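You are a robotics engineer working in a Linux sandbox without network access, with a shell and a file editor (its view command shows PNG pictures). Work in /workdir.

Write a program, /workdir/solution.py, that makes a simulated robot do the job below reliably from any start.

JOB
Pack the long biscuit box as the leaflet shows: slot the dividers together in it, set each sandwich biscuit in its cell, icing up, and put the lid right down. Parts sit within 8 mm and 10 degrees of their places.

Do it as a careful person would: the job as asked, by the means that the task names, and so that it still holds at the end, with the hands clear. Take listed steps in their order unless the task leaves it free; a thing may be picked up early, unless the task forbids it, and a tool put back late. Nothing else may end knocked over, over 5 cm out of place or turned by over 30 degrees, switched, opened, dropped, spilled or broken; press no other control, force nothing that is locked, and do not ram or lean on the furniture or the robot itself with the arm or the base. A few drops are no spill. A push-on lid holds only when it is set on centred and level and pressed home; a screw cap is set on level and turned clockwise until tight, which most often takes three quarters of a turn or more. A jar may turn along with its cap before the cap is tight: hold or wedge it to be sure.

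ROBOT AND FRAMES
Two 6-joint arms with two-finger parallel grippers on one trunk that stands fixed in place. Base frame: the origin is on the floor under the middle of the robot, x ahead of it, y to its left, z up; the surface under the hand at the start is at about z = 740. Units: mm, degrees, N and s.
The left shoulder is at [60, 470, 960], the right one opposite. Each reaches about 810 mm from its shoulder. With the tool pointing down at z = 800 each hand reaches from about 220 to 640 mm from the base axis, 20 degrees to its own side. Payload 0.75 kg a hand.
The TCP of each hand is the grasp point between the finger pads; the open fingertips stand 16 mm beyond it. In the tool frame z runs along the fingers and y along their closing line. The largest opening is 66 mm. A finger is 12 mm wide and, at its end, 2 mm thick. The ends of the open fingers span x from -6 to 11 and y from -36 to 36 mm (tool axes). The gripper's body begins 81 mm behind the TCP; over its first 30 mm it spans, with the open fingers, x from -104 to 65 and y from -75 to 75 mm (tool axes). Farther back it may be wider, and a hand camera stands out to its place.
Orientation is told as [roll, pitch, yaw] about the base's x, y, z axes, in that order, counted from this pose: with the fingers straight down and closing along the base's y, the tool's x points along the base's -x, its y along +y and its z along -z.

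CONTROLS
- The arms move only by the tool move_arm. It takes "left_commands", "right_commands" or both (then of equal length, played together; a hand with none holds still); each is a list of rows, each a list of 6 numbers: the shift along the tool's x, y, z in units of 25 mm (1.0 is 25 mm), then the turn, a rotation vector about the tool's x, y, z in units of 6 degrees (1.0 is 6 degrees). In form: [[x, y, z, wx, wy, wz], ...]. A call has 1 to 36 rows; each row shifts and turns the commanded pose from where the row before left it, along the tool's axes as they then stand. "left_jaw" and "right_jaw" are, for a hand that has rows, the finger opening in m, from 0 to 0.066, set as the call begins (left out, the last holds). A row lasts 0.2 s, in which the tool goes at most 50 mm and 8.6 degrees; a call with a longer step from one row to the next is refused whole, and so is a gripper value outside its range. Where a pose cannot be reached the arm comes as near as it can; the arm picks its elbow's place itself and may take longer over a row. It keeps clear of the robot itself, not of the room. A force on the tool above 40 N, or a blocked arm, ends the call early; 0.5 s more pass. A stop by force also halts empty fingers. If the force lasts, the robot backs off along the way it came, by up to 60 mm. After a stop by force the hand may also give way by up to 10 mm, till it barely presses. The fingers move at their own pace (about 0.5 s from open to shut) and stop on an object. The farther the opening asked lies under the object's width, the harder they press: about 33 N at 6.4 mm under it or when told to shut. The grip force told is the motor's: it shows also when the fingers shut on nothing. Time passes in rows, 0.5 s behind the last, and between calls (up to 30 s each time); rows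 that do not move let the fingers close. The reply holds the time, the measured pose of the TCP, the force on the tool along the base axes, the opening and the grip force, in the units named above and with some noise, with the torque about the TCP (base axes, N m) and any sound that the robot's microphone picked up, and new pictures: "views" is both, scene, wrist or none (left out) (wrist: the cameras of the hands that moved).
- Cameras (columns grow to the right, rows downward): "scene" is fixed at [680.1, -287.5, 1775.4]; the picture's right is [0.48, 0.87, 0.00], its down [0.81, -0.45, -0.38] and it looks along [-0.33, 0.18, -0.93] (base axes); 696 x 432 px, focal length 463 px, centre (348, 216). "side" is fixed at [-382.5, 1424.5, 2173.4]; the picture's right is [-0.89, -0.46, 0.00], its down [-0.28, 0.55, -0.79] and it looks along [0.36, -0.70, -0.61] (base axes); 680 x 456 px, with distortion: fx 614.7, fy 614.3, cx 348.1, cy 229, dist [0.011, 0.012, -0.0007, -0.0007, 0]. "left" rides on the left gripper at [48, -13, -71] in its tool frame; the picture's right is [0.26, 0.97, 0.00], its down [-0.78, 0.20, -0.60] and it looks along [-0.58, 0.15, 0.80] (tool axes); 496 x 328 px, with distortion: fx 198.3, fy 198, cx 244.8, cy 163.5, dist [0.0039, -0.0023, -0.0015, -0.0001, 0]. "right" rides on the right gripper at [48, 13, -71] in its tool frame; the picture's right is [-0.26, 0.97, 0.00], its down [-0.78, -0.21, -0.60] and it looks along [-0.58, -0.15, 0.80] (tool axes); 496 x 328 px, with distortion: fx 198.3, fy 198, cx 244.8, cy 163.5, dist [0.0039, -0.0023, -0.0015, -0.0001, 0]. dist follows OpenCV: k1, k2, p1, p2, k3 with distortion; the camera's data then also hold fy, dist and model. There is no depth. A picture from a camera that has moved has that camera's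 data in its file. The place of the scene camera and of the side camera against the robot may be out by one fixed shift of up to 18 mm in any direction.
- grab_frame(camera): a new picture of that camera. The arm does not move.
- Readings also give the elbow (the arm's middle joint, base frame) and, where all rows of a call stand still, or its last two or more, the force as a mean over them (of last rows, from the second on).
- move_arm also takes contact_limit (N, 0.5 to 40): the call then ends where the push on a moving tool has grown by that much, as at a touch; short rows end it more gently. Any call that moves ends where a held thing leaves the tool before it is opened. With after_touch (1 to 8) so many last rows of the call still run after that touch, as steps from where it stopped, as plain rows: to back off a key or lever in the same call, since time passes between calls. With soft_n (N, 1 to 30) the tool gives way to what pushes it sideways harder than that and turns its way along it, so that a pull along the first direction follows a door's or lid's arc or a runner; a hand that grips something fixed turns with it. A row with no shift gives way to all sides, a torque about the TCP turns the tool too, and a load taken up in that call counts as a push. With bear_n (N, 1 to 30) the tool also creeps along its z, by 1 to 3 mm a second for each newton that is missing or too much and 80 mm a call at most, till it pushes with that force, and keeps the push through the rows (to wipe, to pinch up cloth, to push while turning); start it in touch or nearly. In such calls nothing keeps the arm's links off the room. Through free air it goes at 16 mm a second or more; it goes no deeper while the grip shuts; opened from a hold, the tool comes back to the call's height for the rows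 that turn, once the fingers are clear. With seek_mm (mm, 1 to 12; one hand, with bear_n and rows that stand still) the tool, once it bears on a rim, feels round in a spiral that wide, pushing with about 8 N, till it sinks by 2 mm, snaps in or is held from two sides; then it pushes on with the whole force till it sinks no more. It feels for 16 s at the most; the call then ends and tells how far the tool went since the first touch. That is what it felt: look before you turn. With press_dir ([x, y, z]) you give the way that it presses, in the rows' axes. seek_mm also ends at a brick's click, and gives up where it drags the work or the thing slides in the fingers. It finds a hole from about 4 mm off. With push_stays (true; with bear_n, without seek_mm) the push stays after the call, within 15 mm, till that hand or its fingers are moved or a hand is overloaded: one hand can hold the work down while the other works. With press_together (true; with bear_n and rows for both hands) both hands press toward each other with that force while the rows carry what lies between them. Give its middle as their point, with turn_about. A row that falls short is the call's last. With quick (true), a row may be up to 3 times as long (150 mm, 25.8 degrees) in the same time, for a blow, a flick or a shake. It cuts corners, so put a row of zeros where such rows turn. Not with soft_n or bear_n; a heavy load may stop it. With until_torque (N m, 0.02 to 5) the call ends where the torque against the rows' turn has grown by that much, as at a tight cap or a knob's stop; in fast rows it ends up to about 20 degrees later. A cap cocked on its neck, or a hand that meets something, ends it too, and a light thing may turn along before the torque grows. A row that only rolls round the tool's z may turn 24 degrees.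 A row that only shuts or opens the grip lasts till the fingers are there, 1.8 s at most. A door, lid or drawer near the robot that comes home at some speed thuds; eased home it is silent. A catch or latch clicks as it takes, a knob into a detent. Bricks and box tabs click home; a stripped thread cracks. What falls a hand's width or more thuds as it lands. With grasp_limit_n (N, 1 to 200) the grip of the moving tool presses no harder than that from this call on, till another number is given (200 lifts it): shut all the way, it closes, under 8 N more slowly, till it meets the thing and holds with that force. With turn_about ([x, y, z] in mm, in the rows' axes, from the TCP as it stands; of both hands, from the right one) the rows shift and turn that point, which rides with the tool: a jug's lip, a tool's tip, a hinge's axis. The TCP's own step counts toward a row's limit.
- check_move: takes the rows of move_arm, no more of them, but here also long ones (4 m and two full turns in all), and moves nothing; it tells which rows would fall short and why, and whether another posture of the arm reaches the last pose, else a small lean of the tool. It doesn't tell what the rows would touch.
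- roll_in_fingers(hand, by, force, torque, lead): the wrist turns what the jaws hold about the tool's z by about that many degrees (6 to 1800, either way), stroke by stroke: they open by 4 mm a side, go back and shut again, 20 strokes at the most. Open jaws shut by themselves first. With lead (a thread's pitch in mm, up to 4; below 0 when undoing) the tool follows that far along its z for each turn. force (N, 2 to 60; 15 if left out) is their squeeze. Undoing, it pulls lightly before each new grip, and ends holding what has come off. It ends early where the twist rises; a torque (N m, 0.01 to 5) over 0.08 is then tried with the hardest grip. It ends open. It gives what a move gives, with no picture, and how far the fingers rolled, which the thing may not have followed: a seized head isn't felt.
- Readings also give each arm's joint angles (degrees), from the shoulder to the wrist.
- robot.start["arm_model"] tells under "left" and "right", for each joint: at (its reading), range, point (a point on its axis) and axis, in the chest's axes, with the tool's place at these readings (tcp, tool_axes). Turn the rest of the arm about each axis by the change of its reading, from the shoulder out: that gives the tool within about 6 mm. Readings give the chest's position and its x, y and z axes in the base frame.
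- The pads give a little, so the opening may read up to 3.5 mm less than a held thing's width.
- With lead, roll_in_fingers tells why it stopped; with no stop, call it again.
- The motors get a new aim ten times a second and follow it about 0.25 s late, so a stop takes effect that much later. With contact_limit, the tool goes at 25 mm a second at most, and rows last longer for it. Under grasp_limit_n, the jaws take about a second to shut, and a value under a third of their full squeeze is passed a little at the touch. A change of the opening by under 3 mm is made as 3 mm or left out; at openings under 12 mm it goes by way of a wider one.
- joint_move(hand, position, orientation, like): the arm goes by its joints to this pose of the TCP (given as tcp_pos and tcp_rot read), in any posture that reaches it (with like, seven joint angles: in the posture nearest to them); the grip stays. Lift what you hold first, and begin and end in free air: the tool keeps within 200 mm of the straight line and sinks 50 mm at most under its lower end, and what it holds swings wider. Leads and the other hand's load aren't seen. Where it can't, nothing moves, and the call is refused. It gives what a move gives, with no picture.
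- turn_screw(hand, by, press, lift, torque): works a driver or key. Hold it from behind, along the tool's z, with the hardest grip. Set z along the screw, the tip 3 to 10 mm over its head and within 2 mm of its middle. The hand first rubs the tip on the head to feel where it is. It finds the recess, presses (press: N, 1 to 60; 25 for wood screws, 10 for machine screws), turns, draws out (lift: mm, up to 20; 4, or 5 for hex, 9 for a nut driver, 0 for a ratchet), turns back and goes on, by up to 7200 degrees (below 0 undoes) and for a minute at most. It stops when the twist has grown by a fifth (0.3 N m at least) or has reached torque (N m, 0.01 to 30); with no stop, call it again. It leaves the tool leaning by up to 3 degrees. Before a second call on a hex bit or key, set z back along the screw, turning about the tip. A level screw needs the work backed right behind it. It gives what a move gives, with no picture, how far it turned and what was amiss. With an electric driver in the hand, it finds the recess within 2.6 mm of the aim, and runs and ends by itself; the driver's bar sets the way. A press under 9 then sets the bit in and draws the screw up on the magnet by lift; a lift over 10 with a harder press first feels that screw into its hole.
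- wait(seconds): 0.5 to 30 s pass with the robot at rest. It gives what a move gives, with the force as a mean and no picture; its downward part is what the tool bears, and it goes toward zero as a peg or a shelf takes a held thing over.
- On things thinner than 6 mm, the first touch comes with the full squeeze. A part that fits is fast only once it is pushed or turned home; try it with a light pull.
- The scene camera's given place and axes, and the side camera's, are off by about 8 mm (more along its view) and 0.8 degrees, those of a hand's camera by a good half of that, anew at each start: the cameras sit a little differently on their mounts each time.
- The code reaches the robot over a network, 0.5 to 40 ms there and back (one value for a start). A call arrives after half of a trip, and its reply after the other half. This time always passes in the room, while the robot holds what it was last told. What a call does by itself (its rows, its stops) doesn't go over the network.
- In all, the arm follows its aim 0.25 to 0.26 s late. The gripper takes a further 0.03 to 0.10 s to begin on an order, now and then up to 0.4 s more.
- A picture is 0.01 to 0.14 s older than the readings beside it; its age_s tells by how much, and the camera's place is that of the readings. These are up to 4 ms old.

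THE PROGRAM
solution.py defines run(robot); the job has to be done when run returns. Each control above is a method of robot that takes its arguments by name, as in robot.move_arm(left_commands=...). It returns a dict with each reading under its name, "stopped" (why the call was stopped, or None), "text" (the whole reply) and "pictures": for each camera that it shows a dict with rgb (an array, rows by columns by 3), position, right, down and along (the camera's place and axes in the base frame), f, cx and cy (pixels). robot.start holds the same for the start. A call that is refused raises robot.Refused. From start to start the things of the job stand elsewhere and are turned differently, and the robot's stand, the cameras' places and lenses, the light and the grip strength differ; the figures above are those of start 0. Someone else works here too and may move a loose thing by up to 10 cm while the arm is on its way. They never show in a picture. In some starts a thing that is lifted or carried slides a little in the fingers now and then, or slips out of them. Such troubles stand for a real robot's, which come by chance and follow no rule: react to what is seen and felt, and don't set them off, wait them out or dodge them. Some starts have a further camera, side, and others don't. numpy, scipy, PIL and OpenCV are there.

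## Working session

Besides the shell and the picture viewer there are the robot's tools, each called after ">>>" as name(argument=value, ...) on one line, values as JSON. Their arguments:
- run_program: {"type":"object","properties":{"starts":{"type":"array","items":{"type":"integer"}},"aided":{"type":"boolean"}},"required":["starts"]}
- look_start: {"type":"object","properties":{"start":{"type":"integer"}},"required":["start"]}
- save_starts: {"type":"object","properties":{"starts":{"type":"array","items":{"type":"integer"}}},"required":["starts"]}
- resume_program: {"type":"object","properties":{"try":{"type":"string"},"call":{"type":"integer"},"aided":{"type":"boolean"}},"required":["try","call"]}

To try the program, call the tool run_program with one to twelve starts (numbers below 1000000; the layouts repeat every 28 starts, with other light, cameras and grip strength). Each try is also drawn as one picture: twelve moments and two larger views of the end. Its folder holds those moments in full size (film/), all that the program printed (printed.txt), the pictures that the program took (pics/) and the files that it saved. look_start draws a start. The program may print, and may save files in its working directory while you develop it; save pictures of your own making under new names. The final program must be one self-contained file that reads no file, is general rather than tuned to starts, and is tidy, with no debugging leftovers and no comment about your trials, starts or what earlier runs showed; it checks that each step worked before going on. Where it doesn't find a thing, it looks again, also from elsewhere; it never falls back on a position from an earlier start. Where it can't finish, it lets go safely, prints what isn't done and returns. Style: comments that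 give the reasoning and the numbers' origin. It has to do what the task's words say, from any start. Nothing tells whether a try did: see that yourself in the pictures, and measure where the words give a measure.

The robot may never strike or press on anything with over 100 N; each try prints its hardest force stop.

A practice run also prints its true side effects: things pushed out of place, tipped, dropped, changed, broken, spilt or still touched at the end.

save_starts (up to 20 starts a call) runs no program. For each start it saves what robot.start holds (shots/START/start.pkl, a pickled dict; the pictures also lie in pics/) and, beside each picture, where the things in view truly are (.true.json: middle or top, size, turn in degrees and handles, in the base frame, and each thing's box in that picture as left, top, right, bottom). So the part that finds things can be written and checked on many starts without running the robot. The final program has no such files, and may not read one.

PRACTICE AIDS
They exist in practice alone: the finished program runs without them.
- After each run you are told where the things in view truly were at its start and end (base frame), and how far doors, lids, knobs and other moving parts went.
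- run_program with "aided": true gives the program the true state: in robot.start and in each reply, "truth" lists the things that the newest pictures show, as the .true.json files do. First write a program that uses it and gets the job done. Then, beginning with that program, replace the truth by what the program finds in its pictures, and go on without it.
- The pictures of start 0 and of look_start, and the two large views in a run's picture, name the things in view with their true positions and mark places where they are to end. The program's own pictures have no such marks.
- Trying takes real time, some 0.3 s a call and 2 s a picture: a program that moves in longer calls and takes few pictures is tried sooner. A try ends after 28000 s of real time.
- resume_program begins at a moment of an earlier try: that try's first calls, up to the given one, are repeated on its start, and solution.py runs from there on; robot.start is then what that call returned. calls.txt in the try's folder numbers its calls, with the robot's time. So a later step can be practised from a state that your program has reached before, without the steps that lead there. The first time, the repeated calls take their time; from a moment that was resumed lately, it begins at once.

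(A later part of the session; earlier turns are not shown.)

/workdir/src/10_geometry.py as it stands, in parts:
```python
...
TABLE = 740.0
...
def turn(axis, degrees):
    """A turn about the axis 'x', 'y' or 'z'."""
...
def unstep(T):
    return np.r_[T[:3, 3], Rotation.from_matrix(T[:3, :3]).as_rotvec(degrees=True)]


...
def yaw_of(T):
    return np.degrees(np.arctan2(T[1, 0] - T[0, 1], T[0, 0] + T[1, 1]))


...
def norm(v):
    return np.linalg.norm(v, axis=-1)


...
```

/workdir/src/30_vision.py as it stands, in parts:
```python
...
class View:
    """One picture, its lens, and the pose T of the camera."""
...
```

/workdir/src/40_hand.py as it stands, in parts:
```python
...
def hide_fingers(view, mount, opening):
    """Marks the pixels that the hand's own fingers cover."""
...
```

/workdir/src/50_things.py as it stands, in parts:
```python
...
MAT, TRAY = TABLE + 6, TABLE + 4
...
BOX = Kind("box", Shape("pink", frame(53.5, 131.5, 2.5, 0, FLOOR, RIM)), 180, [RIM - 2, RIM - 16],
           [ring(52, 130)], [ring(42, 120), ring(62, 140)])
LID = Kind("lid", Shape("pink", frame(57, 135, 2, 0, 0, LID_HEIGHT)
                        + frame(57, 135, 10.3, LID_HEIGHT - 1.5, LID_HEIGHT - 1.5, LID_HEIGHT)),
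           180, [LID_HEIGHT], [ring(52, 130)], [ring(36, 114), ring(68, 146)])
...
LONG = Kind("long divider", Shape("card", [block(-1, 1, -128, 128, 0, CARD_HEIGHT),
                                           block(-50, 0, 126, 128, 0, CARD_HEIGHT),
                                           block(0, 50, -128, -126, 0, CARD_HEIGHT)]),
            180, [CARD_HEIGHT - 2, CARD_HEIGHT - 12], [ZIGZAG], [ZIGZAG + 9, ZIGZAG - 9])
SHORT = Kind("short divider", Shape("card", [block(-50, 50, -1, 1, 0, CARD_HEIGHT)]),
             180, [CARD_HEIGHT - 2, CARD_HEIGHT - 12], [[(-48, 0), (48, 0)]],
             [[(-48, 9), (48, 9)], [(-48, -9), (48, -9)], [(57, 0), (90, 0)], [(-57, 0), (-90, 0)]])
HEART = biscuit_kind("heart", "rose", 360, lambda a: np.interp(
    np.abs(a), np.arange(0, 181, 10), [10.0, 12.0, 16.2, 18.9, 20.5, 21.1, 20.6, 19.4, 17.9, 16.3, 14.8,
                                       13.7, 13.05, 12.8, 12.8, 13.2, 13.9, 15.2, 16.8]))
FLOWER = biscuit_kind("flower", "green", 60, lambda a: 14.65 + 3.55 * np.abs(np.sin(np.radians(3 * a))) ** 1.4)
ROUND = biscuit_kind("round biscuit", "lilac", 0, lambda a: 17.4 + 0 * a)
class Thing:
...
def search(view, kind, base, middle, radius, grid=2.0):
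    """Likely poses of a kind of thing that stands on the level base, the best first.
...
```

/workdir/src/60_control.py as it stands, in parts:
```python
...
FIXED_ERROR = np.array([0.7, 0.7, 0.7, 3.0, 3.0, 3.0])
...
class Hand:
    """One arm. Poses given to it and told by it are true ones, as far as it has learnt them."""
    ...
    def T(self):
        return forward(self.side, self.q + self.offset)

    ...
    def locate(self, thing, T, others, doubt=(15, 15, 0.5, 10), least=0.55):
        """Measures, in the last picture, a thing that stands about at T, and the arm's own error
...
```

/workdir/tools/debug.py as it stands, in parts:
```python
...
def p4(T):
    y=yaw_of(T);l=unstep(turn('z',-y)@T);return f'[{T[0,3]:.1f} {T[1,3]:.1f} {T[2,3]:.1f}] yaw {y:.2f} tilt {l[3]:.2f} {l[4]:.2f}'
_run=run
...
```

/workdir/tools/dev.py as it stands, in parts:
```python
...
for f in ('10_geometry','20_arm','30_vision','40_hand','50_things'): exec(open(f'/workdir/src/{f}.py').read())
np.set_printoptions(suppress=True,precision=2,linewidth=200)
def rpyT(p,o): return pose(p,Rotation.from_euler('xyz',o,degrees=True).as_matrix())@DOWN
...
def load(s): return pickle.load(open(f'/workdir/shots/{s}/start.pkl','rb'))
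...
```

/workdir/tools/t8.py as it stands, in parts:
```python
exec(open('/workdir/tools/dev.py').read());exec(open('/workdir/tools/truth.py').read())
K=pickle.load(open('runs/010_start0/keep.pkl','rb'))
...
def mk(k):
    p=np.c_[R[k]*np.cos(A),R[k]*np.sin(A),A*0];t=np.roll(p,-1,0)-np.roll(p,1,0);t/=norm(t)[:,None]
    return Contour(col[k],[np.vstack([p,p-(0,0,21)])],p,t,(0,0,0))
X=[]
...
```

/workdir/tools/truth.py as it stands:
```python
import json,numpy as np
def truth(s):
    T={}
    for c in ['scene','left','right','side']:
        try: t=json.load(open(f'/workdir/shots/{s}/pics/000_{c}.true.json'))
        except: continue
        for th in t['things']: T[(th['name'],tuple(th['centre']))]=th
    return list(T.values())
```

View /workdir/v/a.png

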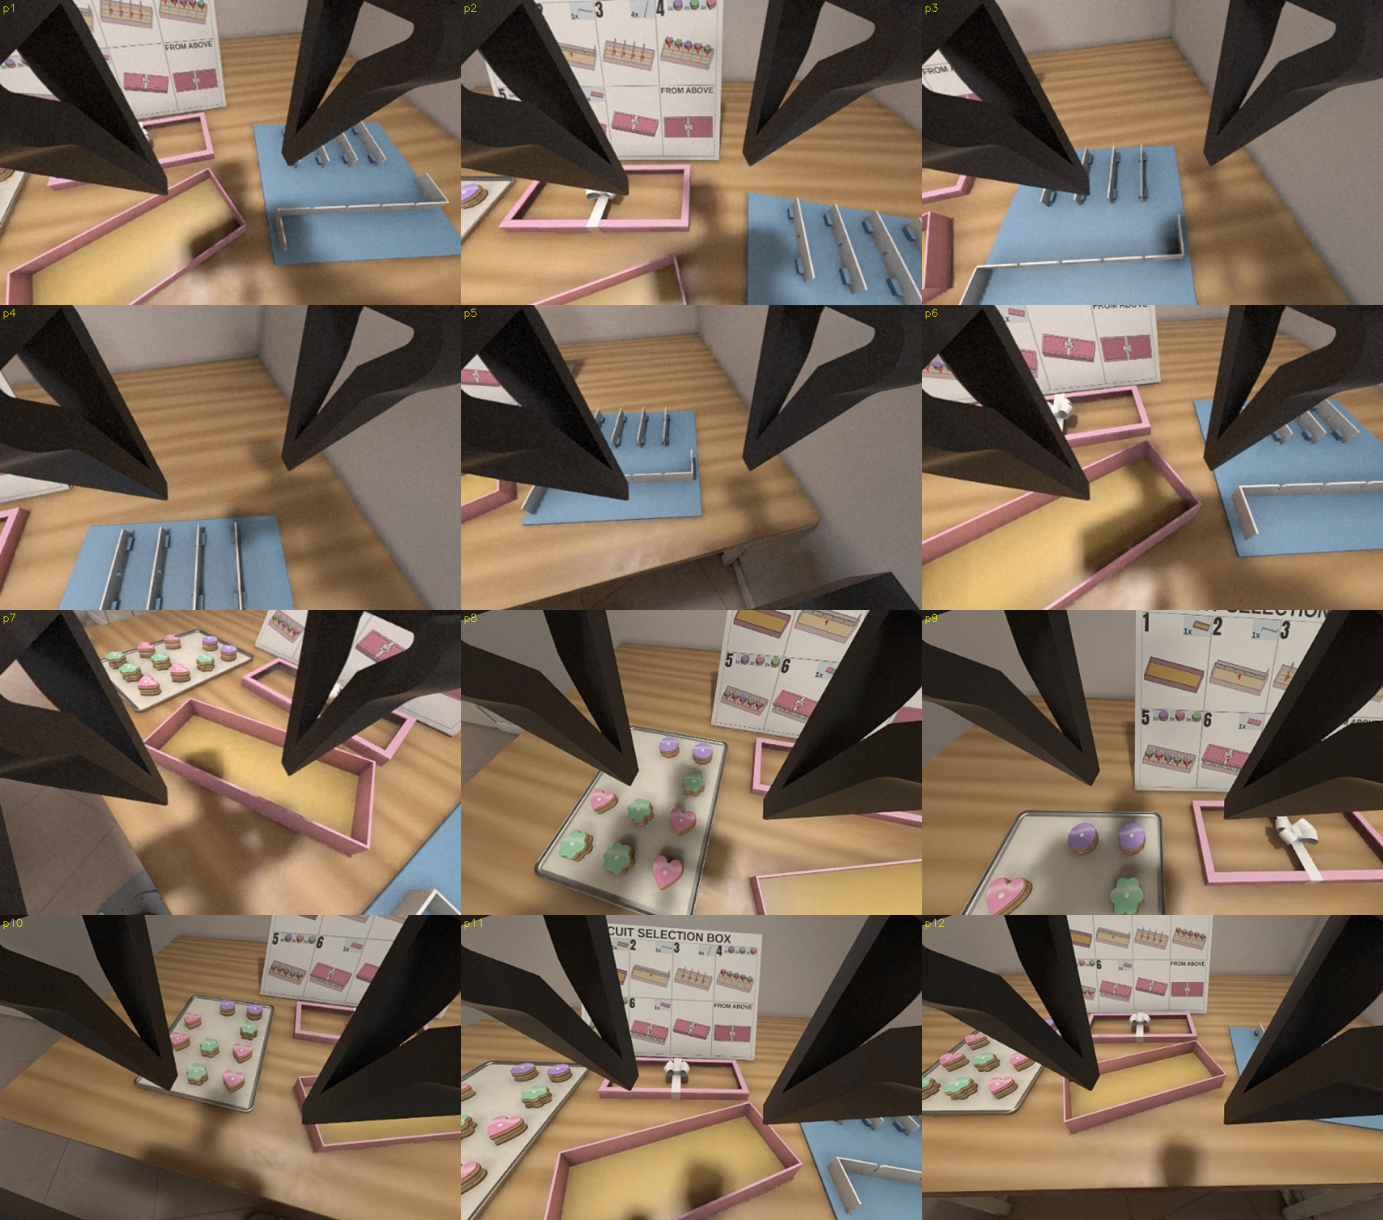

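```bash
cd /workdir; cat >> tools/t8.py <<'E'
e=np.array(E['round']);a=np.arctan2(e[:,1],e[:,0]);r=norm(e)-17.4
print([(n,round(2*np.mean(r*np.cos(n*a)),2),round(2*np.mean(r*np.sin(n*a)),2)) for n in range(10,20)])
E
sed -i 's/return Contour(col\[k\],\[np.vstack(\[p,p-(0,0,21)\])\],p,t,(0,0,0))/return Contour(col[k],np.vstack([p,p-(0,0,21)]),p,t,p+np.cross((0,0,1),t))/' tools/t8.py; python3 tools/t8.py | tail -1
cat > tools/rep.py <<'E'
"replay helpers: exec this, then H=hand_at(run,n)"
import glob,pickle,sys
for f in sorted(glob.glob('/workdir/src/[1-8]*.py')): exec(open(f).read())
_s=open('/workdir/tools/dev.py').read();exec(_s[_s.index('np.set_print'):]);exec(open('/workdir/tools/truth.py').read())
def p4(T):
    y=yaw_of(T);l=unstep(turn('z',-y)@T);return f'[{T[0,3]:.1f} {T[1,3]:.1f} {T[2,3]:.1f}] yaw {y:.2f} tilt {l[3]:.2f} {l[4]:.2f}'
def looks(run): return pickle.load(open(f'/workdir/runs/{run}/dbg.pkl','rb'))['looks']
def hand_at(k,H=None):
    if H is None:
        H=Hand.__new__(Hand);H.side=k['side'];H.offset=k['offset'];H.spread=np.diag(FIXED_ERROR**2);H.held=None
    H.q=k['q'];H.mount=k['mount'];H.opening=k['opening'];H.grip=k['grip']
    if k['held']: H.held=Thing([x for x in globals().values() if isinstance(x,Kind) and x.name==k['held']][0],H.T@H.grip)
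    p=dict(k['picture']);p['rgb']=cv2.imdecode(p['rgb'],1);v=H.view=View(p);v.T=H.T@H.mount;hide_fingers(v,H.mount,H.opening);return H
E
cat > tools/t13.py <<'E'
exec(open('/workdir/tools/rep.py').read())
_f=fit_outline;last=[0]
def fit_outline(*a,**k): last[0]=_f(*a,**k);return last[0]
for s in (1,9,19):
    L=looks(f'015_start{s}');T=truth(s);print('start',s)
    for n,kind,base,mid,name in ((1,BOX,TABLE,(420,-130),'box'),(2,BOX,TABLE,(560,-130),'box'),(2,LID,TABLE,(560,-130),'box'),(11,BOX,TABLE,(450,-50),'box'),(3,LONG,MAT,(420,-430),'long div'),(3,SHORT,MAT,(420,-430),'short'),(4,SHORT,MAT,(560,-430),'short'),(8,HEART,TRAY,(450,190),'heart'),(8,FLOWER,TRAY,(450,190),'flower'),(8,ROUND,TRAY,(450,190),'round')):
        c=np.array([t['centre'][:2] for t in T if name in t['name']]);out=[]
        for sc,U in search(hand_at(L[n-1]).view,kind,base,mid,220)[:2 if kind.radius>100 else 5]:
            H=hand_at(L[n-1]);th=Thing(kind,U);H.locate(th,U,[],least=0);out.append(f'{sc:.2f}/d{norm(c-U[:2,3]).min():.0f}/s{last[0].share:.2f}m{last[0].matched}')
        print(' ',n,kind.name[:6],' '.join(out))
E
python3 tools/t13.py
```

```text
[(10, np.float64(0.02), np.float64(-0.01)), (11, np.float64(0.01), np.float64(-0.01)), (12, np.float64(0.33), np.float64(-0.03)), (13, np.float64(-0.02), np.float64(-0.01)), (14, np.float64(-0.01), np.float64(0.04)), (15, np.float64(0.03), np.float64(0.02)), (16, np.float64(0.01), np.float64(0.02)), (17, np.float64(0.02), np.float64(-0.01)), (18, np.float64(-0.02), np.float64(-0.03)), (19, np.float64(0.01), np.float64(-0.03))]
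start 1
  1 box 0.97/d4/s0.96m373 0.69/d183/s0.70m183
  2 box 0.78/d189/s0.69m267 0.55/d86/s0.59m152
  2 lid 0.95/d193/s0.87m490 0.60/d92/s0.22m97
  11 box 0.97/d6/s0.92m356 0.64/d175/s0.49m197
  3 long d 0.83/d4/s0.90m220 0.59/d147/s0.50m91
  3 short  0.98/d4/s0.92m81 0.97/d3/s0.89m75 0.83/d125/s0.87m76 0.82/d125/s0.90m77 0.81/d65/s0.64m44
  4 short  0.97/d8/s0.91m61 0.86/d8/s0.60m38 0.84/d6/s0.87m59 0.80/d8/s0.72m47 0.59/d59/s0.41m35
  8 heart 0.99/d5/s0.97m70 0.99/d5/s0.94m68 0.98/d5/s0.94m68 0.78/d133/s0.61m31 0.60/d212/s0.62m45
  8 flower 0.96/d5/s0.93m67 0.96/d4/s0.81m58 0.96/d5/s0.99m71 0.95/d5/s0.86m62
  8 round  1.00/d4/s0.90m65 0.99/d4/s0.93m67
start 9
  1 box 0.97/d19/s0.90m391 0.64/d148/s0.50m178
  2 box 0.82/d13/s1.00m250 0.75/d158/s0.66m272
  2 lid 0.94/d164/s0.82m448 0.85/d17/s0.80m296
  11 box 0.66/d14/s0.88m369 0.54/d99/s0.58m156
  3 long d 0.83/d16/s0.95m241 0.50/d61/s0.68m170
  3 short  0.99/d15/s0.98m86 0.97/d13/s0.62m54 0.95/d15/s0.89m78 0.95/d15/s0.65m55 0.90/d134/s0.80m69
  4 short  1.00/d13/s0.90m77 0.99/d16/s0.88m74 0.99/d12/s0.84m72 0.98/d11/s0.73m61 0.48/d81/s0.21m12
  8 heart 0.97/d13/s1.00m72 0.97/d8/s0.97m70 0.93/d14/s1.00m72 0.53/d87/s0.46m33 0.44/d108/s0.11m8
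  8 flower 0.84/d12/s0.90m65 0.80/d12/s0.99m71 0.79/d12/s0.93m67 0.79/d14/s1.00m49
  8 round  0.99/d17/s0.89m64 0.99/d17/s0.89m64
start 19
  1 box 0.76/d153/s0.65m284 0.72/d10/s0.94m235
  2 box 0.69/d152/s0.80m211 0.45/d122/s0.57m101
  2 lid 0.85/d158/s0.91m361 0.48/d128/s0.74m206
  11 box 0.62/d14/s0.99m199 0.60/d130/s0.71m304
  3 long d 0.58/d100/s0.48m67 0.57/d129/s0.55m76
  3 short  0.99/d13/s0.76m65 0.97/d14/s0.84m71 0.92/d10/s0.71m49 0.90/d9/s0.94m81 0.44/d56/s0.43m25
  4 short  0.77/d76/s0.89m77 0.52/d283/s0.47m28 0.49/d73/s0.65m48 0.42/d324/s0.14m6 0.33/d292/s0.15m7
  8 heart 0.99/d5/s1.00m72 0.65/d126/s0.34m11 0.64/d115/s0.58m42 0.56/d216/s0.62m21 0.53/d170/s0.36m26
  8 flower 0.94/d7/s1.00m72
  8 round  1.00/d5/s0.97m70 0.99/d8/s0.99m69
```

```bash
cd /workdir && ls -la src tools && cat src/10_geometry.py src/20_arm.py src/30_vision.py
```

```text
src:
total 60
drwxr-xr-x  2 agent agent  4096 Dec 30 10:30 .
drwxr-xr-x 10 agent agent  4096 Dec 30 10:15 ..
-rw-r--r--  1 agent agent  2138 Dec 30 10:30 10_geometry.py
-rw-r--r--  1 agent agent  1775 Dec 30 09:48 20_arm.py
-rw-r--r--  1 agent agent 13069 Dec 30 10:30 30_vision.py
-rw-r--r--  1 agent agent  2703 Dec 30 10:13 40_hand.py
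-rw-r--r--  1 agent agent  6266 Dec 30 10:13 50_things.py
-rw-r--r--  1 agent agent 10437 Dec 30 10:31 60_control.py
-rw-r--r--  1 agent agent  3667 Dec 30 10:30 70_table.py

tools:
total 160
drwxr-xr-x  2 agent agent 4096 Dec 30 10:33 .
drwxr-xr-x 10 agent agent 4096 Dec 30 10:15 ..
-rw-r--r--  1 agent agent 2438 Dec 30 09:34 base.py
-rwxr-xr-x  1 agent agent  196 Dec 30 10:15 build.sh
-rw-r--r--  1 agent agent 2900 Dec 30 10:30 debug.py
-rw-r--r--  1 agent agent 4669 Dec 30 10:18 dev.py
-rw-r--r--  1 agent agent  873 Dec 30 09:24 e1.py
-rw-r--r--  1 agent agent  986 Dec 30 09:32 e2.py
-rw-r--r--  1 agent agent 1032 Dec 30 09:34 e3.py
-rw-r--r--  1 agent agent  506 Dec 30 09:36 e4.py
-rw-r--r--  1 agent agent 2018 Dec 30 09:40 e5.py
-rw-r--r--  1 agent agent 1168 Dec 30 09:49 e6.py
-rw-r--r--  1 agent agent 1312 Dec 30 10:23 e7.py
-rw-r--r--  1 agent agent 1362 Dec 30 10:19 e8.py
-rw-r--r--  1 agent agent  414 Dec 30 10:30 e9.py
-rw-r--r--  1 agent agent  565 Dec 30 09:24 geo.py
-rw-r--r--  1 agent agent 1660 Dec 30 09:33 kin0.py
-rw-r--r--  1 agent agent  521 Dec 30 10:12 lay.py
-rw-r--r--  1 agent agent 9299 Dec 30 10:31 mock.py
-rw-r--r--  1 agent agent  652 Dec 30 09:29 mont.py
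-rw-r--r--  1 agent agent  983 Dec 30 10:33 rep.py
-rw-r--r--  1 agent agent  746 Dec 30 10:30 show.py
-rw-r--r--  1 agent agent  939 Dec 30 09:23 sum.py
-rw-r--r--  1 agent agent  856 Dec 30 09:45 t1.py
-rw-r--r--  1 agent agent  678 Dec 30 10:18 t10.py
-rw-r--r--  1 agent agent  591 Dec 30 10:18 t11.py
-rw-r--r--  1 agent agent  331 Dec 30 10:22 t12.py
-rw-r--r--  1 agent agent  952 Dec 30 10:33 t13.py
-rw-r--r--  1 agent agent 2603 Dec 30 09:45 t2.py
-rw-r--r--  1 agent agent 1573 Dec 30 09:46 t3.py
-rw-r--r--  1 agent agent 2216 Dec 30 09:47 t4.py
-rw-r--r--  1 agent agent 1546 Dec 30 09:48 t5.py
-rw-r--r--  1 agent agent 1778 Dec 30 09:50 t6.py
-rw-r--r--  1 agent agent 1610 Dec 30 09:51 t7.py
-rw-r--r--  1 agent agent 2706 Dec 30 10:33 t8.py
-rw-r--r--  1 agent agent  778 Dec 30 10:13 t9.py
-rw-r--r--  1 agent agent  293 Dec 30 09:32 truth.py
import itertools

import cv2
import numpy as np
from scipy.linalg import block_diag
from scipy.spatial import ConvexHull
from scipy.spatial.transform import Rotation

# ---------------------------------------------------------------------------------------------
# Poses are 4 x 4 matrices, lengths are in mm and angles in degrees.
# ---------------------------------------------------------------------------------------------

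TABLE = 740.0


def pose(position=(0, 0, 0), rotation=None):
    T = np.eye(4)
    T[:3, 3] = position
    if rotation is not None:
        T[:3, :3] = rotation
    return T


def turn(axis, degrees):
    """A turn about the axis 'x', 'y' or 'z'."""
    c, s = np.cos(np.radians(degrees)), np.sin(np.radians(degrees))
    i, j = {"x": (1, 2), "y": (2, 0), "z": (0, 1)}[axis]
    T = np.eye(4)
    T[i, i], T[i, j], T[j, i], T[j, j] = c, -s, s, c
    return T


def shift(x=0.0, y=0.0, z=0.0):
    return pose((x, y, z))


def flat(x, y, z, yaw):
    """The pose of a thing that stands upright."""
    return shift(x, y, z) @ turn("z", yaw)


def step(v):
    """A shift v[:3] together with a rotation vector v[3:]."""
    return pose(v[:3], cv2.Rodrigues(np.radians(np.array(v[3:], float)))[0])


def about(point, T):
    """The turn T, made about a point."""
    return pose(point) @ T @ inv(pose(point))


def unstep(T):
    return np.r_[T[:3, 3], Rotation.from_matrix(T[:3, :3]).as_rotvec(degrees=True)]


def inv(T):
    return pose(-T[:3, :3].T @ T[:3, 3], T[:3, :3].T)


def apply(T, points):
    return np.asarray(points, float) @ T[:3, :3].T + T[:3, 3]


def yaw_of(T):
    return np.degrees(np.arctan2(T[1, 0] - T[0, 1], T[0, 0] + T[1, 1]))


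def tilt_of(T):
    return np.degrees(np.arccos(np.clip(T[2, 2], -1, 1)))


def wrap(angle, period=360.0):
    return (angle + period / 2) % period - period / 2


def norm(v):
    return np.linalg.norm(v, axis=-1)


def apart(A, B):
    """The distance between two poses as seen from above."""
    return norm(A[:2, 3] - B[:2, 3])


# Fingers straight down and closing along y, the hand's camera on the robot's side.
DOWN = np.diag([-1.0, 1.0, -1.0, 1.0])

# ---------------------------------------------------------------------------------------------
# The arm, from robot.start["arm_model"]: waist, shoulder, elbow and a three-axis wrist.
# ---------------------------------------------------------------------------------------------

SHOULDER = {"left": np.array([60.0, 470.0, 960.0]), "right": np.array([60.0, -470.0, 960.0])}
UPPER_ARM = np.hypot(59.55, 300.0)
ELBOW_CRANK = np.degrees(np.arctan2(59.55, 300.0))
FOREARM = 300.0
WRIST_TO_TCP = 199.8


def forward(side, q):
    return (pose(SHOULDER[side]) @ turn("z", q[0]) @ turn("y", q[1]) @ shift(59.55, 0, 300.0)
            @ turn("y", q[2]) @ shift(z=FOREARM) @ turn("z", q[3]) @ turn("y", q[4])
            @ turn("z", q[5]) @ shift(z=WRIST_TO_TCP))


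def stretch(side, T):
    """The distance from the shoulder to the wrist; the arm is straight at 606."""
    return norm(T[:3, 3] - WRIST_TO_TCP * T[:3, 2] - SHOULDER[side])


def joints(side, T):
    """The joint angles for a tool pose, elbow up; beyond reach, those of the straight arm."""
    wrist = T[:3, 3] - WRIST_TO_TCP * T[:3, 2] - SHOULDER[side]
    d = np.clip(norm(wrist), 100.0, UPPER_ARM + FOREARM - 0.01)
    waist = np.degrees(np.arctan2(wrist[1], wrist[0]))
    lean = np.degrees(np.arctan2(norm(wrist[:2]), wrist[2]))
    upper = lean - np.degrees(np.arccos((UPPER_ARM ** 2 + d * d - FOREARM ** 2) / (2 * UPPER_ARM * d)))
    fore = lean + np.degrees(np.arccos((FOREARM ** 2 + d * d - UPPER_ARM ** 2) / (2 * FOREARM * d)))
    M = (turn("z", waist) @ turn("y", fore)).T @ T
    hand = np.degrees([np.arctan2(M[1, 2], M[0, 2]), np.arccos(np.clip(M[2, 2], -1, 1)),
                       np.arctan2(M[2, 1], -M[2, 0])])
    return np.r_[waist, upper - ELBOW_CRANK, fore - upper + ELBOW_CRANK, hand]

# ---------------------------------------------------------------------------------------------
# Seeing: a thing is located by laying its model's outline on the colour edges in a picture.
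# ---------------------------------------------------------------------------------------------


def ramp(value, low, high):
    return np.clip((value - low) / (high - low), 0, 1)


def colour_share(rgb, colour):
    """How surely (0 to 1) each pixel has this colour.

    Log ratios of the channels don't change with shade. In (log R/G, log B/G) the materials lie
    at: pink card (0.45, 0.08), wood (0.3, -0.45), gold floor (0.27, -0.65), white card (0, -0.05),
    mat (-0.28, 0.16), green icing (-0.3, -0.2), lilac icing (0.15, 0.33), rose icing (0.42, 0.15).
    """
    lit = rgb.max(axis=-1)
    if colour == "dark":
        return 1 - ramp(np.log(lit + 4), np.log(35), np.log(130))
    red = np.log((rgb[..., 0] + 4) / (rgb[..., 1] + 4))
    blue = np.log((rgb[..., 2] + 4) / (rgb[..., 1] + 4))
    if colour == "pink":
        return ramp(red + blue, -0.05, 0.4) * ramp(red - blue, -0.05, 0.1)
    if colour == "rose":
        return ramp(red + 1.5 * blue, -0.05, 0.45) * ramp(red - blue, -0.05, 0.1)
    if colour == "lilac":
        return ramp(blue + 0.6 * red, 0.02, 0.3) * ramp(red - blue, 0.12, -0.04)
    if colour == "green":
        return ramp(-red - 0.25 * blue, -0.03, 0.25) * ramp(blue, 0.08, -0.02)
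    if colour == "blue":
        return ramp(blue - red, 0.08, 0.35) * ramp(red, 0.0, -0.1)
    if colour == "wood":
        return ramp(red - blue, 0.15, 0.4) * ramp(red + blue, 0.2, 0.05) * ramp(red, 0.0, 0.1)
    # White card; its shaded faces pick up some colour from the gold floor or from the mat.
    return (ramp(red - blue, 0.7, 0.3) * ramp(red - blue, -0.35, -0.05) * ramp(red + blue, 0.35, 0.1)
            * ramp(lit, 20, 50))


class View:
    """One picture, its lens, and the pose T of the camera."""

    def __init__(self, picture):
        self.rgb = np.asarray(picture["rgb"], np.float32)
        self.smooth = cv2.GaussianBlur(self.rgb, (0, 0), 0.6)
        self.size = np.array(self.rgb.shape[1::-1])
        self.f = np.array([picture["f"], picture.get("fy", picture["f"])], float)
        self.centre = np.array([picture["cx"], picture["cy"]], float) - 0.5
        self.dist = np.array(picture.get("dist", np.zeros(5)), float)
        axes = np.array([picture["right"], picture["down"], picture["along"]], float).T
        self.T = pose(picture["position"], Rotation.from_matrix(axes).as_matrix())
        self.hidden = np.zeros(self.rgb.shape[:2], np.float32)
        self.shares = {}

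    def bend(self, xy):
        k1, k2, p1, p2, k3 = self.dist
        x, y = xy[..., 0], xy[..., 1]
        r2 = np.minimum(x * x + y * y, 4.0)
        radial = r2 * (k1 + r2 * (k2 + r2 * k3))
        return np.stack([x * radial + 2 * p1 * x * y + p2 * (r2 + 2 * x * x),
                         y * radial + 2 * p2 * x * y + p1 * (r2 + 2 * y * y)], axis=-1)

    def project(self, points):
        """Pixels of points given in the camera's frame; those behind it land far outside."""
        xy = np.clip(points[..., :2] / np.maximum(points[..., 2:], 1.0), -30, 30)
        pixels = (xy + self.bend(xy)) * self.f + self.centre
        return np.where(points[..., 2:] > 1.0, pixels, -9999.0)

    def rays(self, pixels):
        xy = (np.asarray(pixels, float) - self.centre) / self.f
        xy = xy - self.bend(xy)
        return np.concatenate([xy, np.ones_like(xy[..., :1])], axis=-1)

    def pixels(self, points):
        return self.project(apply(inv(self.T), points))

    def on_level(self, pixels, z):
        """Where the rays through these pixels meet the level z."""
        rays = self.rays(pixels) @ self.T[:3, :3].T
        return self.T[:3, 3] + rays * (z - self.T[2, 3]) / np.minimum(rays[..., 2:], -1e-3)

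    def share(self, colour):
        if colour not in self.shares:
            self.shares[colour] = colour_share(self.smooth, colour).astype(np.float32)
        return self.shares[colour]

    def shows(self, pixels, margin=2):
        inside = ((pixels > margin) & (pixels < self.size - 1 - margin)).all(axis=-1)
        return inside & (sample(self.hidden, pixels) < 0.01)


def sample(image, pixels):
    """Bilinear samples of an image at any array of pixels."""
    spots = np.asarray(pixels, np.float32).reshape(-1, 2)
    grid = np.zeros((len(spots) // 1024 + 1, 1024, 2), np.float32)
    grid.reshape(-1, 2)[:len(spots)] = spots
    values = cv2.remap(image, grid, None, cv2.INTER_LINEAR, borderMode=cv2.BORDER_REPLICATE)
    values = values.reshape((-1,) + image.shape[2:])[:len(spots)]
    return values.reshape(np.shape(pixels)[:-1] + image.shape[2:])


def block(x0, x1, y0, y1, z0, z1):
    return np.array(list(itertools.product((x0, x1), (y0, y1), (z0, z1))), float)


class Shape:
    """A union of convex solids of one colour, with points and tangents along its sharp edges."""

    def __init__(self, colour, solids, spacing=3.0):
        self.colour = colour
        self.corners = np.vstack(solids)
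        self.planes, points, tangents = [], [], []
        for corners in solids:
            hull = ConvexHull(corners)
            self.planes.append(np.unique(hull.equations.round(5), axis=0))
            for face, others in enumerate(hull.neighbors):
                for k, other in enumerate(others):
                    if face < other and hull.equations[face, :3] @ hull.equations[other, :3] < 0.99:
                        a, b = corners[np.delete(hull.simplices[face], k)]
                        count = max(1, int(norm(b - a) / spacing))
                        points += [a + (b - a) * (i + 0.5) / count for i in range(count)]
                        tangents += [(b - a) / norm(b - a)] * count
        self.points, self.tangents = np.array(points), np.array(tangents)

    def depth(self, T, rays):
        """The depth at which each of a camera's rays hits the shape posed at T before it."""
        eye, rays = inv(T)[:3, 3], rays @ T[:3, :3]
        nearest = np.full(len(rays), np.inf)
        for planes in self.planes:
            rate = planes[:, :3] @ rays.T
            rate[np.abs(rate) < 1e-9] = 1e-9
            reach = -(planes[:, :3] @ eye + planes[:, 3])[:, None] / rate
            enters = np.where(rate < 0, reach, -np.inf).max(axis=0)
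            leaves = np.where(rate > 0, reach, np.inf).min(axis=0)
            nearest = np.where((enters < leaves) & (enters > 0), np.minimum(enters, nearest), nearest)
        return nearest

    def outline(self, view, T, others=()):
        """Edge points where the shape stands out against another colour in this view.

        T and the poses in others, a list of (shape, pose), are in the camera's frame. Each
        tangent is signed so that normals() points away from the shape.
        """
        keep = view.shows(view.project(apply(T, self.points)))
        points, tangents = self.points[keep], self.tangents[keep]
        pixels, out = normals(view, T, points, tangents)
        depth = apply(T, points)[:, 2]
        beside = [view.rays(pixels + side * 0.3 * out) for side in (1, -1)]
        own = [self.depth(T, rays) for rays in beside]
        sign = np.where(own[0] > own[1], 1.0, -1.0)
        keep = (np.minimum(*own) > depth - 4) & (np.minimum(*own) < depth + 4) & (np.maximum(*own) > depth + 4)
        points, tangents = points[keep], (tangents * sign[:, None])[keep]
        return self.in_the_clear(view, T, points, tangents, others)

    def in_the_clear(self, view, T, points, tangents, others):
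        """Drops the points that something covers or that lie before the shape's own colour."""
        pixels, out = normals(view, T, points, tangents)
        depth = apply(T, points)[:, 2]
        keep = view.shows(pixels)
        outside, inside = view.rays(pixels + 2.0 * out), view.rays(pixels - 1.0 * out)
        behind = self.depth(T, outside) if self.planes else np.full(len(points), np.inf)
        alike = np.isfinite(behind)
        for shape, U in others:
            hit = shape.depth(U, outside)
            keep &= np.minimum(hit, shape.depth(U, inside)) > depth - 3
            alike = np.where(hit < behind, shape.colour in (self.colour, None), alike)
            behind = np.minimum(hit, behind)
        keep &= ~alike
        return points[keep], tangents[keep]


def normals(view, T, points, tangents):
    pixels = view.project(apply(T, points))
    along = view.project(apply(T, points + 0.2 * tangents)) - pixels
    along /= np.maximum(norm(along), 1e-9)[:, None]
    return pixels, np.stack([along[:, 1], -along[:, 0]], axis=-1)


def find_edges(view, colour, pixels, out, reach):
    """How far along each normal the colour ends (pixels), and how clearly (0 to 1)."""
    t = np.arange(-reach - 3, reach + 3.01, 0.5)
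    along = out[:, ::-1] * (-1, 1)
    spots = (pixels[:, None, None] + t[:, None, None] * out[:, None, None]
             + np.array([-1.0, 0.0, 1.0])[:, None] * along[:, None, None])
    share = sample(view.share(colour), spots).mean(axis=2)
    free = view.shows(spots[:, :, 1], 0)
    drop = (share[:, 3:-9] - share[:, 9:-3]) * free[:, 3:-9] * free[:, 9:-3]
    best = (drop * (1 - 0.4 * (t[6:-6] / reach) ** 2)).argmax(axis=1)
    rows = np.arange(len(pixels))
    clear = drop[rows, best]
    # The colour share leans toward the brighter side of an edge; the steepest change of the
    # raw colour nearby doesn't.
    rgb = sample(view.rgb, spots).mean(axis=2)
    near = rgb[rows[:, None], best[:, None] + np.arange(1, 12)]
    change = near[:, 2:4].mean(axis=1) - near[:, 7:9].mean(axis=1)
    slope = ((near[:, :-2] - near[:, 2:]) * change[:, None]).sum(axis=2)
    peak = slope[:, 1:-1].argmax(axis=1) + 1
    a, b, c = (slope[rows, peak + k] for k in (-1, 0, 1))
    fine = np.clip(0.5 * (a - c) / np.minimum(a - 2 * b + c, -1e-6), -0.7, 0.7)
    return t[best + 6] + 0.5 * (peak - 4 + fine), clear


class Fit:
    """The outcome of fit_outline."""

    def __init__(self, x, information, matched, expected):
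        self.x, self.information = x, information
        self.matched, self.share = matched, matched / max(expected, 1)


def fit_outline(view, place, sigma, others=lambda x: [], reaches=(12, 6, 3, 2), start=None):
    """Finds the parameters x that lay the outlines of place(x) on the picture's edges.

    place(x) lists (shape, pose in the camera's frame), and others(x) what else may be in the
    way; x is expected within sigma of zero.
    The search narrows through reaches (pixels), and stray edges are weighted out.
    """
    sigma = np.asarray(sigma, float)
    x = np.zeros(len(sigma)) if start is None else np.array(start, float)
    information, matched, expected = np.zeros((len(x), len(x))), 0, 0
    for reach in reaches:
        placed = place(x)
        found, expected = [], 0
        for i, (shape, T) in enumerate(placed):
            points, tangents = shape.outline(view, T, others(x) + placed[:i] + placed[i + 1:])
            pixels, out = normals(view, T, points, tangents)
            offset, clear = find_edges(view, shape.colour, pixels, out, reach)
            good = clear > 0.25
            found.append((points[good], out[good], (pixels + offset[:, None] * out)[good], clear[good]))
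            expected += len(points)
        trust = np.concatenate([f[3] for f in found])
        if len(trust) < 6:
            return Fit(x, information * 0, 0, expected)

        def misses(v):
            return np.concatenate([((view.project(apply(T, points)) - edge) * out).sum(axis=1)
                                   for (_, T), (points, out, edge, _) in zip(place(v), found)])

        for scale in (reach / 2, reach / 4, reach / 6):
            miss = misses(x)
            J = np.stack([(misses(x + 0.01 * e) - miss) / 0.01 for e in np.eye(len(x))], axis=1)
            # Neighbouring points share their errors, so each counts as if it were 1 px uncertain.
            weight = trust / (1 + (miss / max(scale, 0.5)) ** 2) ** 2
            information = J.T @ (J * weight[:, None])
            x = x - np.linalg.solve(information + np.diag(sigma ** -2.0),
                                    J.T @ (weight * miss) + x / sigma ** 2)
        matched = int((np.abs(misses(x)) < 1.0).sum())
    return Fit(x, information, matched, expected)


class Contour(Shape):
    """A shape whose outline is given point by point, each with a point inside the shape."""

    def __init__(self, colour, solid, points, tangents, insides):
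        super().__init__(colour, [solid], spacing=100.0)
        self.points, self.tangents, self.insides = points, tangents, insides

    def outline(self, view, T, others=()):
        pixels, out = normals(view, T, self.points, self.tangents)
        away = ((pixels - view.project(apply(T, self.insides))) * out).sum(axis=1)
        depth = apply(T, self.points)[:, 2]
        keep = view.shows(pixels)
        for shape, U in others:
            keep &= shape.depth(U, view.rays(pixels)) > depth - 3
        return self.points[keep], (self.tangents * np.sign(away)[:, None])[keep]
```

```bash
cd /workdir && cat src/40_hand.py src/50_things.py
```

```text
# ---------------------------------------------------------------------------------------------
# The hand. Its finger was triangulated in the hand's camera at several openings: a wedge with a
# knuckle behind it. y counts outward from half the opening.
# ---------------------------------------------------------------------------------------------

TIP = 18.7
WEDGE = np.array([(x, y, z) for xs, ys, z in (((-3.4, 6.7), (0.15, 1.35), TIP),
                                              ((-19.9, 16.8), (4.45, 21.9), -30.0))
                  for x in xs for y in ys])
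KNUCKLE = np.array([(x, y, z) for x, z in ((14.4, -29.4), (24.3, -42.3), (26.3, -49), (14.8, -66.5),
                                           (-21, -30), (-21, -75)) for y in (5.1, 26.1)])


def on_finger(points, side, opening):
    return (np.asarray(points) + (0, opening / 2, 0)) * (1, side, 1)


def finger(side, opening):
    """The three edges round a fingertip that the hand's camera sees against the background."""
    wedge = on_finger(WEDGE, side, opening)
    points, tangents = [], []
    for a, b, parts in ((0, 4, np.linspace(0.03, 0.6, 16)), (3, 7, np.linspace(0.03, 0.5, 16)),
                        (0, 2, np.linspace(0.25, 0.75, 4))):
        points += [wedge[a] + (wedge[b] - wedge[a]) * part for part in parts]
        tangents += [(wedge[b] - wedge[a]) / norm(wedge[b] - wedge[a])] * len(parts)
    return Contour("dark", wedge, np.array(points), np.array(tangents), wedge.mean(axis=0))


def hide_fingers(view, mount, opening):
    """Marks the pixels that the hand's own fingers cover."""
    mask = np.zeros(view.rgb.shape[:2], np.uint8)
    for piece, side in itertools.product((WEDGE, KNUCKLE), (1, -1)):
        corners = apply(inv(mount), on_finger(piece, side, opening))
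        corners[:, 2] = np.maximum(corners[:, 2], 3.0)
        cv2.fillConvexPoly(mask, cv2.convexHull((view.project(corners) * 8).astype(np.int32)), 1, shift=3)
    view.hidden = cv2.dilate(mask, np.ones((3, 3), np.uint8)).astype(np.float32)


def find_mount(view, nominal, opening):
    """The camera's true pose in the tool's frame, from where the fingers show; None if they don't.

    The mount is out by some 4 mm and half a degree, so the search starts from several places.
    """
    view.hidden[:] = 0
    fingers = [finger(side, opening) for side in (1, -1)]
    fits = [fit_outline(view, lambda x: [(f, inv(nominal @ step(x))) for f in fingers],
                        [4, 4, 5, 0.4, 0.4, 0.4], reaches=(12, 8, 4, 2, 2), start=start + (0, 0, 0, 0))
            for start in ((0, 0), (5, 0), (-5, 0), (0, 5), (0, -5))]
    best = max(fits, key=lambda fit: fit.matched)
    return (nominal @ step(best.x), best.share)

# ---------------------------------------------------------------------------------------------
# The things, as measured in the hands' cameras. Each has its origin under its middle, with z up,
# y along the box and x toward the box's back.
# ---------------------------------------------------------------------------------------------

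RIM, FLOOR = 34.4, 3.6
CARD_HEIGHT = 26.0
PITCH = 51.6
LID_HEIGHT = 18.5
BISCUIT_HEIGHT = 20.5
MAT, TRAY = TABLE + 6, TABLE + 4


def frame(half_width, half_length, breadth, bottom, inner_bottom, top):
    """Four mitred walls."""
    corners = [(1, 1), (1, -1), (-1, -1), (-1, 1)]
    return [np.array([(sx * (half_width - inward), sy * (half_length - inward), z)
                      for sx, sy in (corners[i], corners[i - 1])
                      for inward, z in ((0, bottom), (0, top), (breadth, inner_bottom), (breadth, top))])
            for i in range(4)]


def ring(half_width, half_length):
    return [(sx * half_width, sy * half_length) for sx, sy in ((1, 1), (1, -1), (-1, -1), (-1, 1), (1, 1))]


def circle(radius):
    return [(radius * np.cos(a), radius * np.sin(a)) for a in np.linspace(0, 2 * np.pi, 17)]


class Kind:
    """What one sort of thing looks like, and the turn (period) that leaves it the same.

    For search(), its colour shows at the heights levels along the lines on, and not along the
    lines off.
    """

    def __init__(self, name, shape, period, levels, on, off):
        self.name, self.shape, self.period = name, shape, period
        self.levels, self.on, self.off = levels, on, off
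        self.radius = norm(shape.corners[:, :2]).max()


def biscuit_kind(name, colour, period, radius):
    """A biscuit is known by its icing, whose radius is given over the angle from the back."""
    angles = np.arange(-177.5, 180, 5)
    rim = np.c_[np.cos(np.radians(angles)), np.sin(np.radians(angles)), 0 * angles] * radius(angles)[:, None]
    tangents = np.roll(rim, -1, axis=0) - np.roll(rim, 1, axis=0)
    tangents /= norm(tangents)[:, None]
    top = np.array([0, 0, BISCUIT_HEIGHT])
    # The baked part stands out by 1.3 mm round the icing.
    body = np.vstack([1.07 * rim[::6], 1.07 * rim[::6] + top])
    shape = Contour(colour, body, rim + top, tangents, rim + top + np.cross((0, 0, 1), tangents))
    loop = np.vstack([rim, rim[:1]])[:, :2]
    return Kind(name, shape, period, [BISCUIT_HEIGHT], [0.4 * loop, 0.75 * loop], [1.35 * loop])


BOX = Kind("box", Shape("pink", frame(53.5, 131.5, 2.5, 0, FLOOR, RIM)), 180, [RIM - 2, RIM - 16],
           [ring(52, 130)], [ring(42, 120), ring(62, 140)])
LID = Kind("lid", Shape("pink", frame(57, 135, 2, 0, 0, LID_HEIGHT)
                        + frame(57, 135, 10.3, LID_HEIGHT - 1.5, LID_HEIGHT - 1.5, LID_HEIGHT)),
           180, [LID_HEIGHT], [ring(52, 130)], [ring(36, 114), ring(68, 146)])
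ZIGZAG = np.array([(-50, 127), (0, 127), (0, -127), (50, -127)])
LONG = Kind("long divider", Shape("card", [block(-1, 1, -128, 128, 0, CARD_HEIGHT),
                                           block(-50, 0, 126, 128, 0, CARD_HEIGHT),
                                           block(0, 50, -128, -126, 0, CARD_HEIGHT)]),
            180, [CARD_HEIGHT - 2, CARD_HEIGHT - 12], [ZIGZAG], [ZIGZAG + 9, ZIGZAG - 9])
SHORT = Kind("short divider", Shape("card", [block(-50, 50, -1, 1, 0, CARD_HEIGHT)]),
             180, [CARD_HEIGHT - 2, CARD_HEIGHT - 12], [[(-48, 0), (48, 0)]],
             [[(-48, 9), (48, 9)], [(-48, -9), (48, -9)], [(57, 0), (90, 0)], [(-57, 0), (-90, 0)]])
HEART = biscuit_kind("heart", "rose", 360, lambda a: np.interp(
    np.abs(a), np.arange(0, 181, 10), [10.0, 12.0, 16.2, 18.9, 20.5, 21.1, 20.6, 19.4, 17.9, 16.3, 14.8,
                                       13.7, 13.05, 12.8, 12.8, 13.2, 13.9, 15.2, 16.8]))
FLOWER = biscuit_kind("flower", "green", 60, lambda a: 14.65 + 3.55 * np.abs(np.sin(np.radians(3 * a))) ** 1.4)
ROUND = biscuit_kind("round biscuit", "lilac", 0, lambda a: 17.4 + 0 * a)


class Thing:
    def __init__(self, kind, T):
        self.kind, self.T = kind, T


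def search(view, kind, base, middle, radius, grid=2.0):
    """Likely poses of a kind of thing that stands on the level base, the best first.

    The picture is laid flat at each of the kind's levels. Only over the thing's footprint does
    its colour show at all of them, and that map is matched with the footprint at every turn.
    """
    half = int((kind.radius + 45) / grid)
    steps = np.arange(-2 * (half + int(radius / grid)), 2 * (half + int(radius / grid)) + 1) * grid / 2
    x, y = np.meshgrid(middle[0] + steps, middle[1] + steps, indexing="ij")
    pixels = [view.pixels(np.stack([x, y, 0 * x + base + z], axis=-1)) for z in kind.levels]
    seen = np.all([view.shows(p) for p in pixels], axis=0).astype(np.float32)
    colour = np.min([sample(view.share(kind.shape.colour), p) for p in pixels], axis=0) * seen
    slack = 3 if kind.radius < 30 else 5
    maps = cv2.dilate(colour, np.ones((slack, slack), np.uint8))[::2, ::2], colour[::2, ::2]
    seen = np.ascontiguousarray(seen[::2, ::2])
    yaws = np.arange(0, max(kind.period, 1), min(np.degrees(4.0 / kind.radius), 10)) - kind.period / 2
    best, best_yaw = -1.0, 0.0
    for yaw in yaws:
        means = []
        for lines, image in zip((kind.on, kind.off), maps):
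            stencil = np.zeros((2 * half + 1, 2 * half + 1), np.float32)
            cv2.polylines(stencil, [np.round((np.array(line) @ turn("z", yaw)[:2, :2].T / grid + half)[:, ::-1])
                                    .astype(np.int32) for line in lines], False, 1.0)
            total, visible = (cv2.matchTemplate(np.ascontiguousarray(m), stencil / stencil.sum(), cv2.TM_CCORR)
                              for m in (image * seen, seen))
            # A thing that is partly out of sight is judged by the part that shows.
            means.append(total / np.maximum(visible, 0.6))
        score = means[0] - 1.5 * means[1]
        best, best_yaw = np.maximum(best, score), np.where(score > best, yaw, best_yaw)
    peaks = np.argwhere((best == cv2.dilate(best, np.ones((21, 21), np.uint8))) & (best > 0.15))
    found = [(best[i, j], flat(x[2 * (i + half), 0], y[0, 2 * (j + half)], base, best_yaw[i, j])) for i, j in peaks]
    return sorted(found, key=lambda f: -f[0])
```

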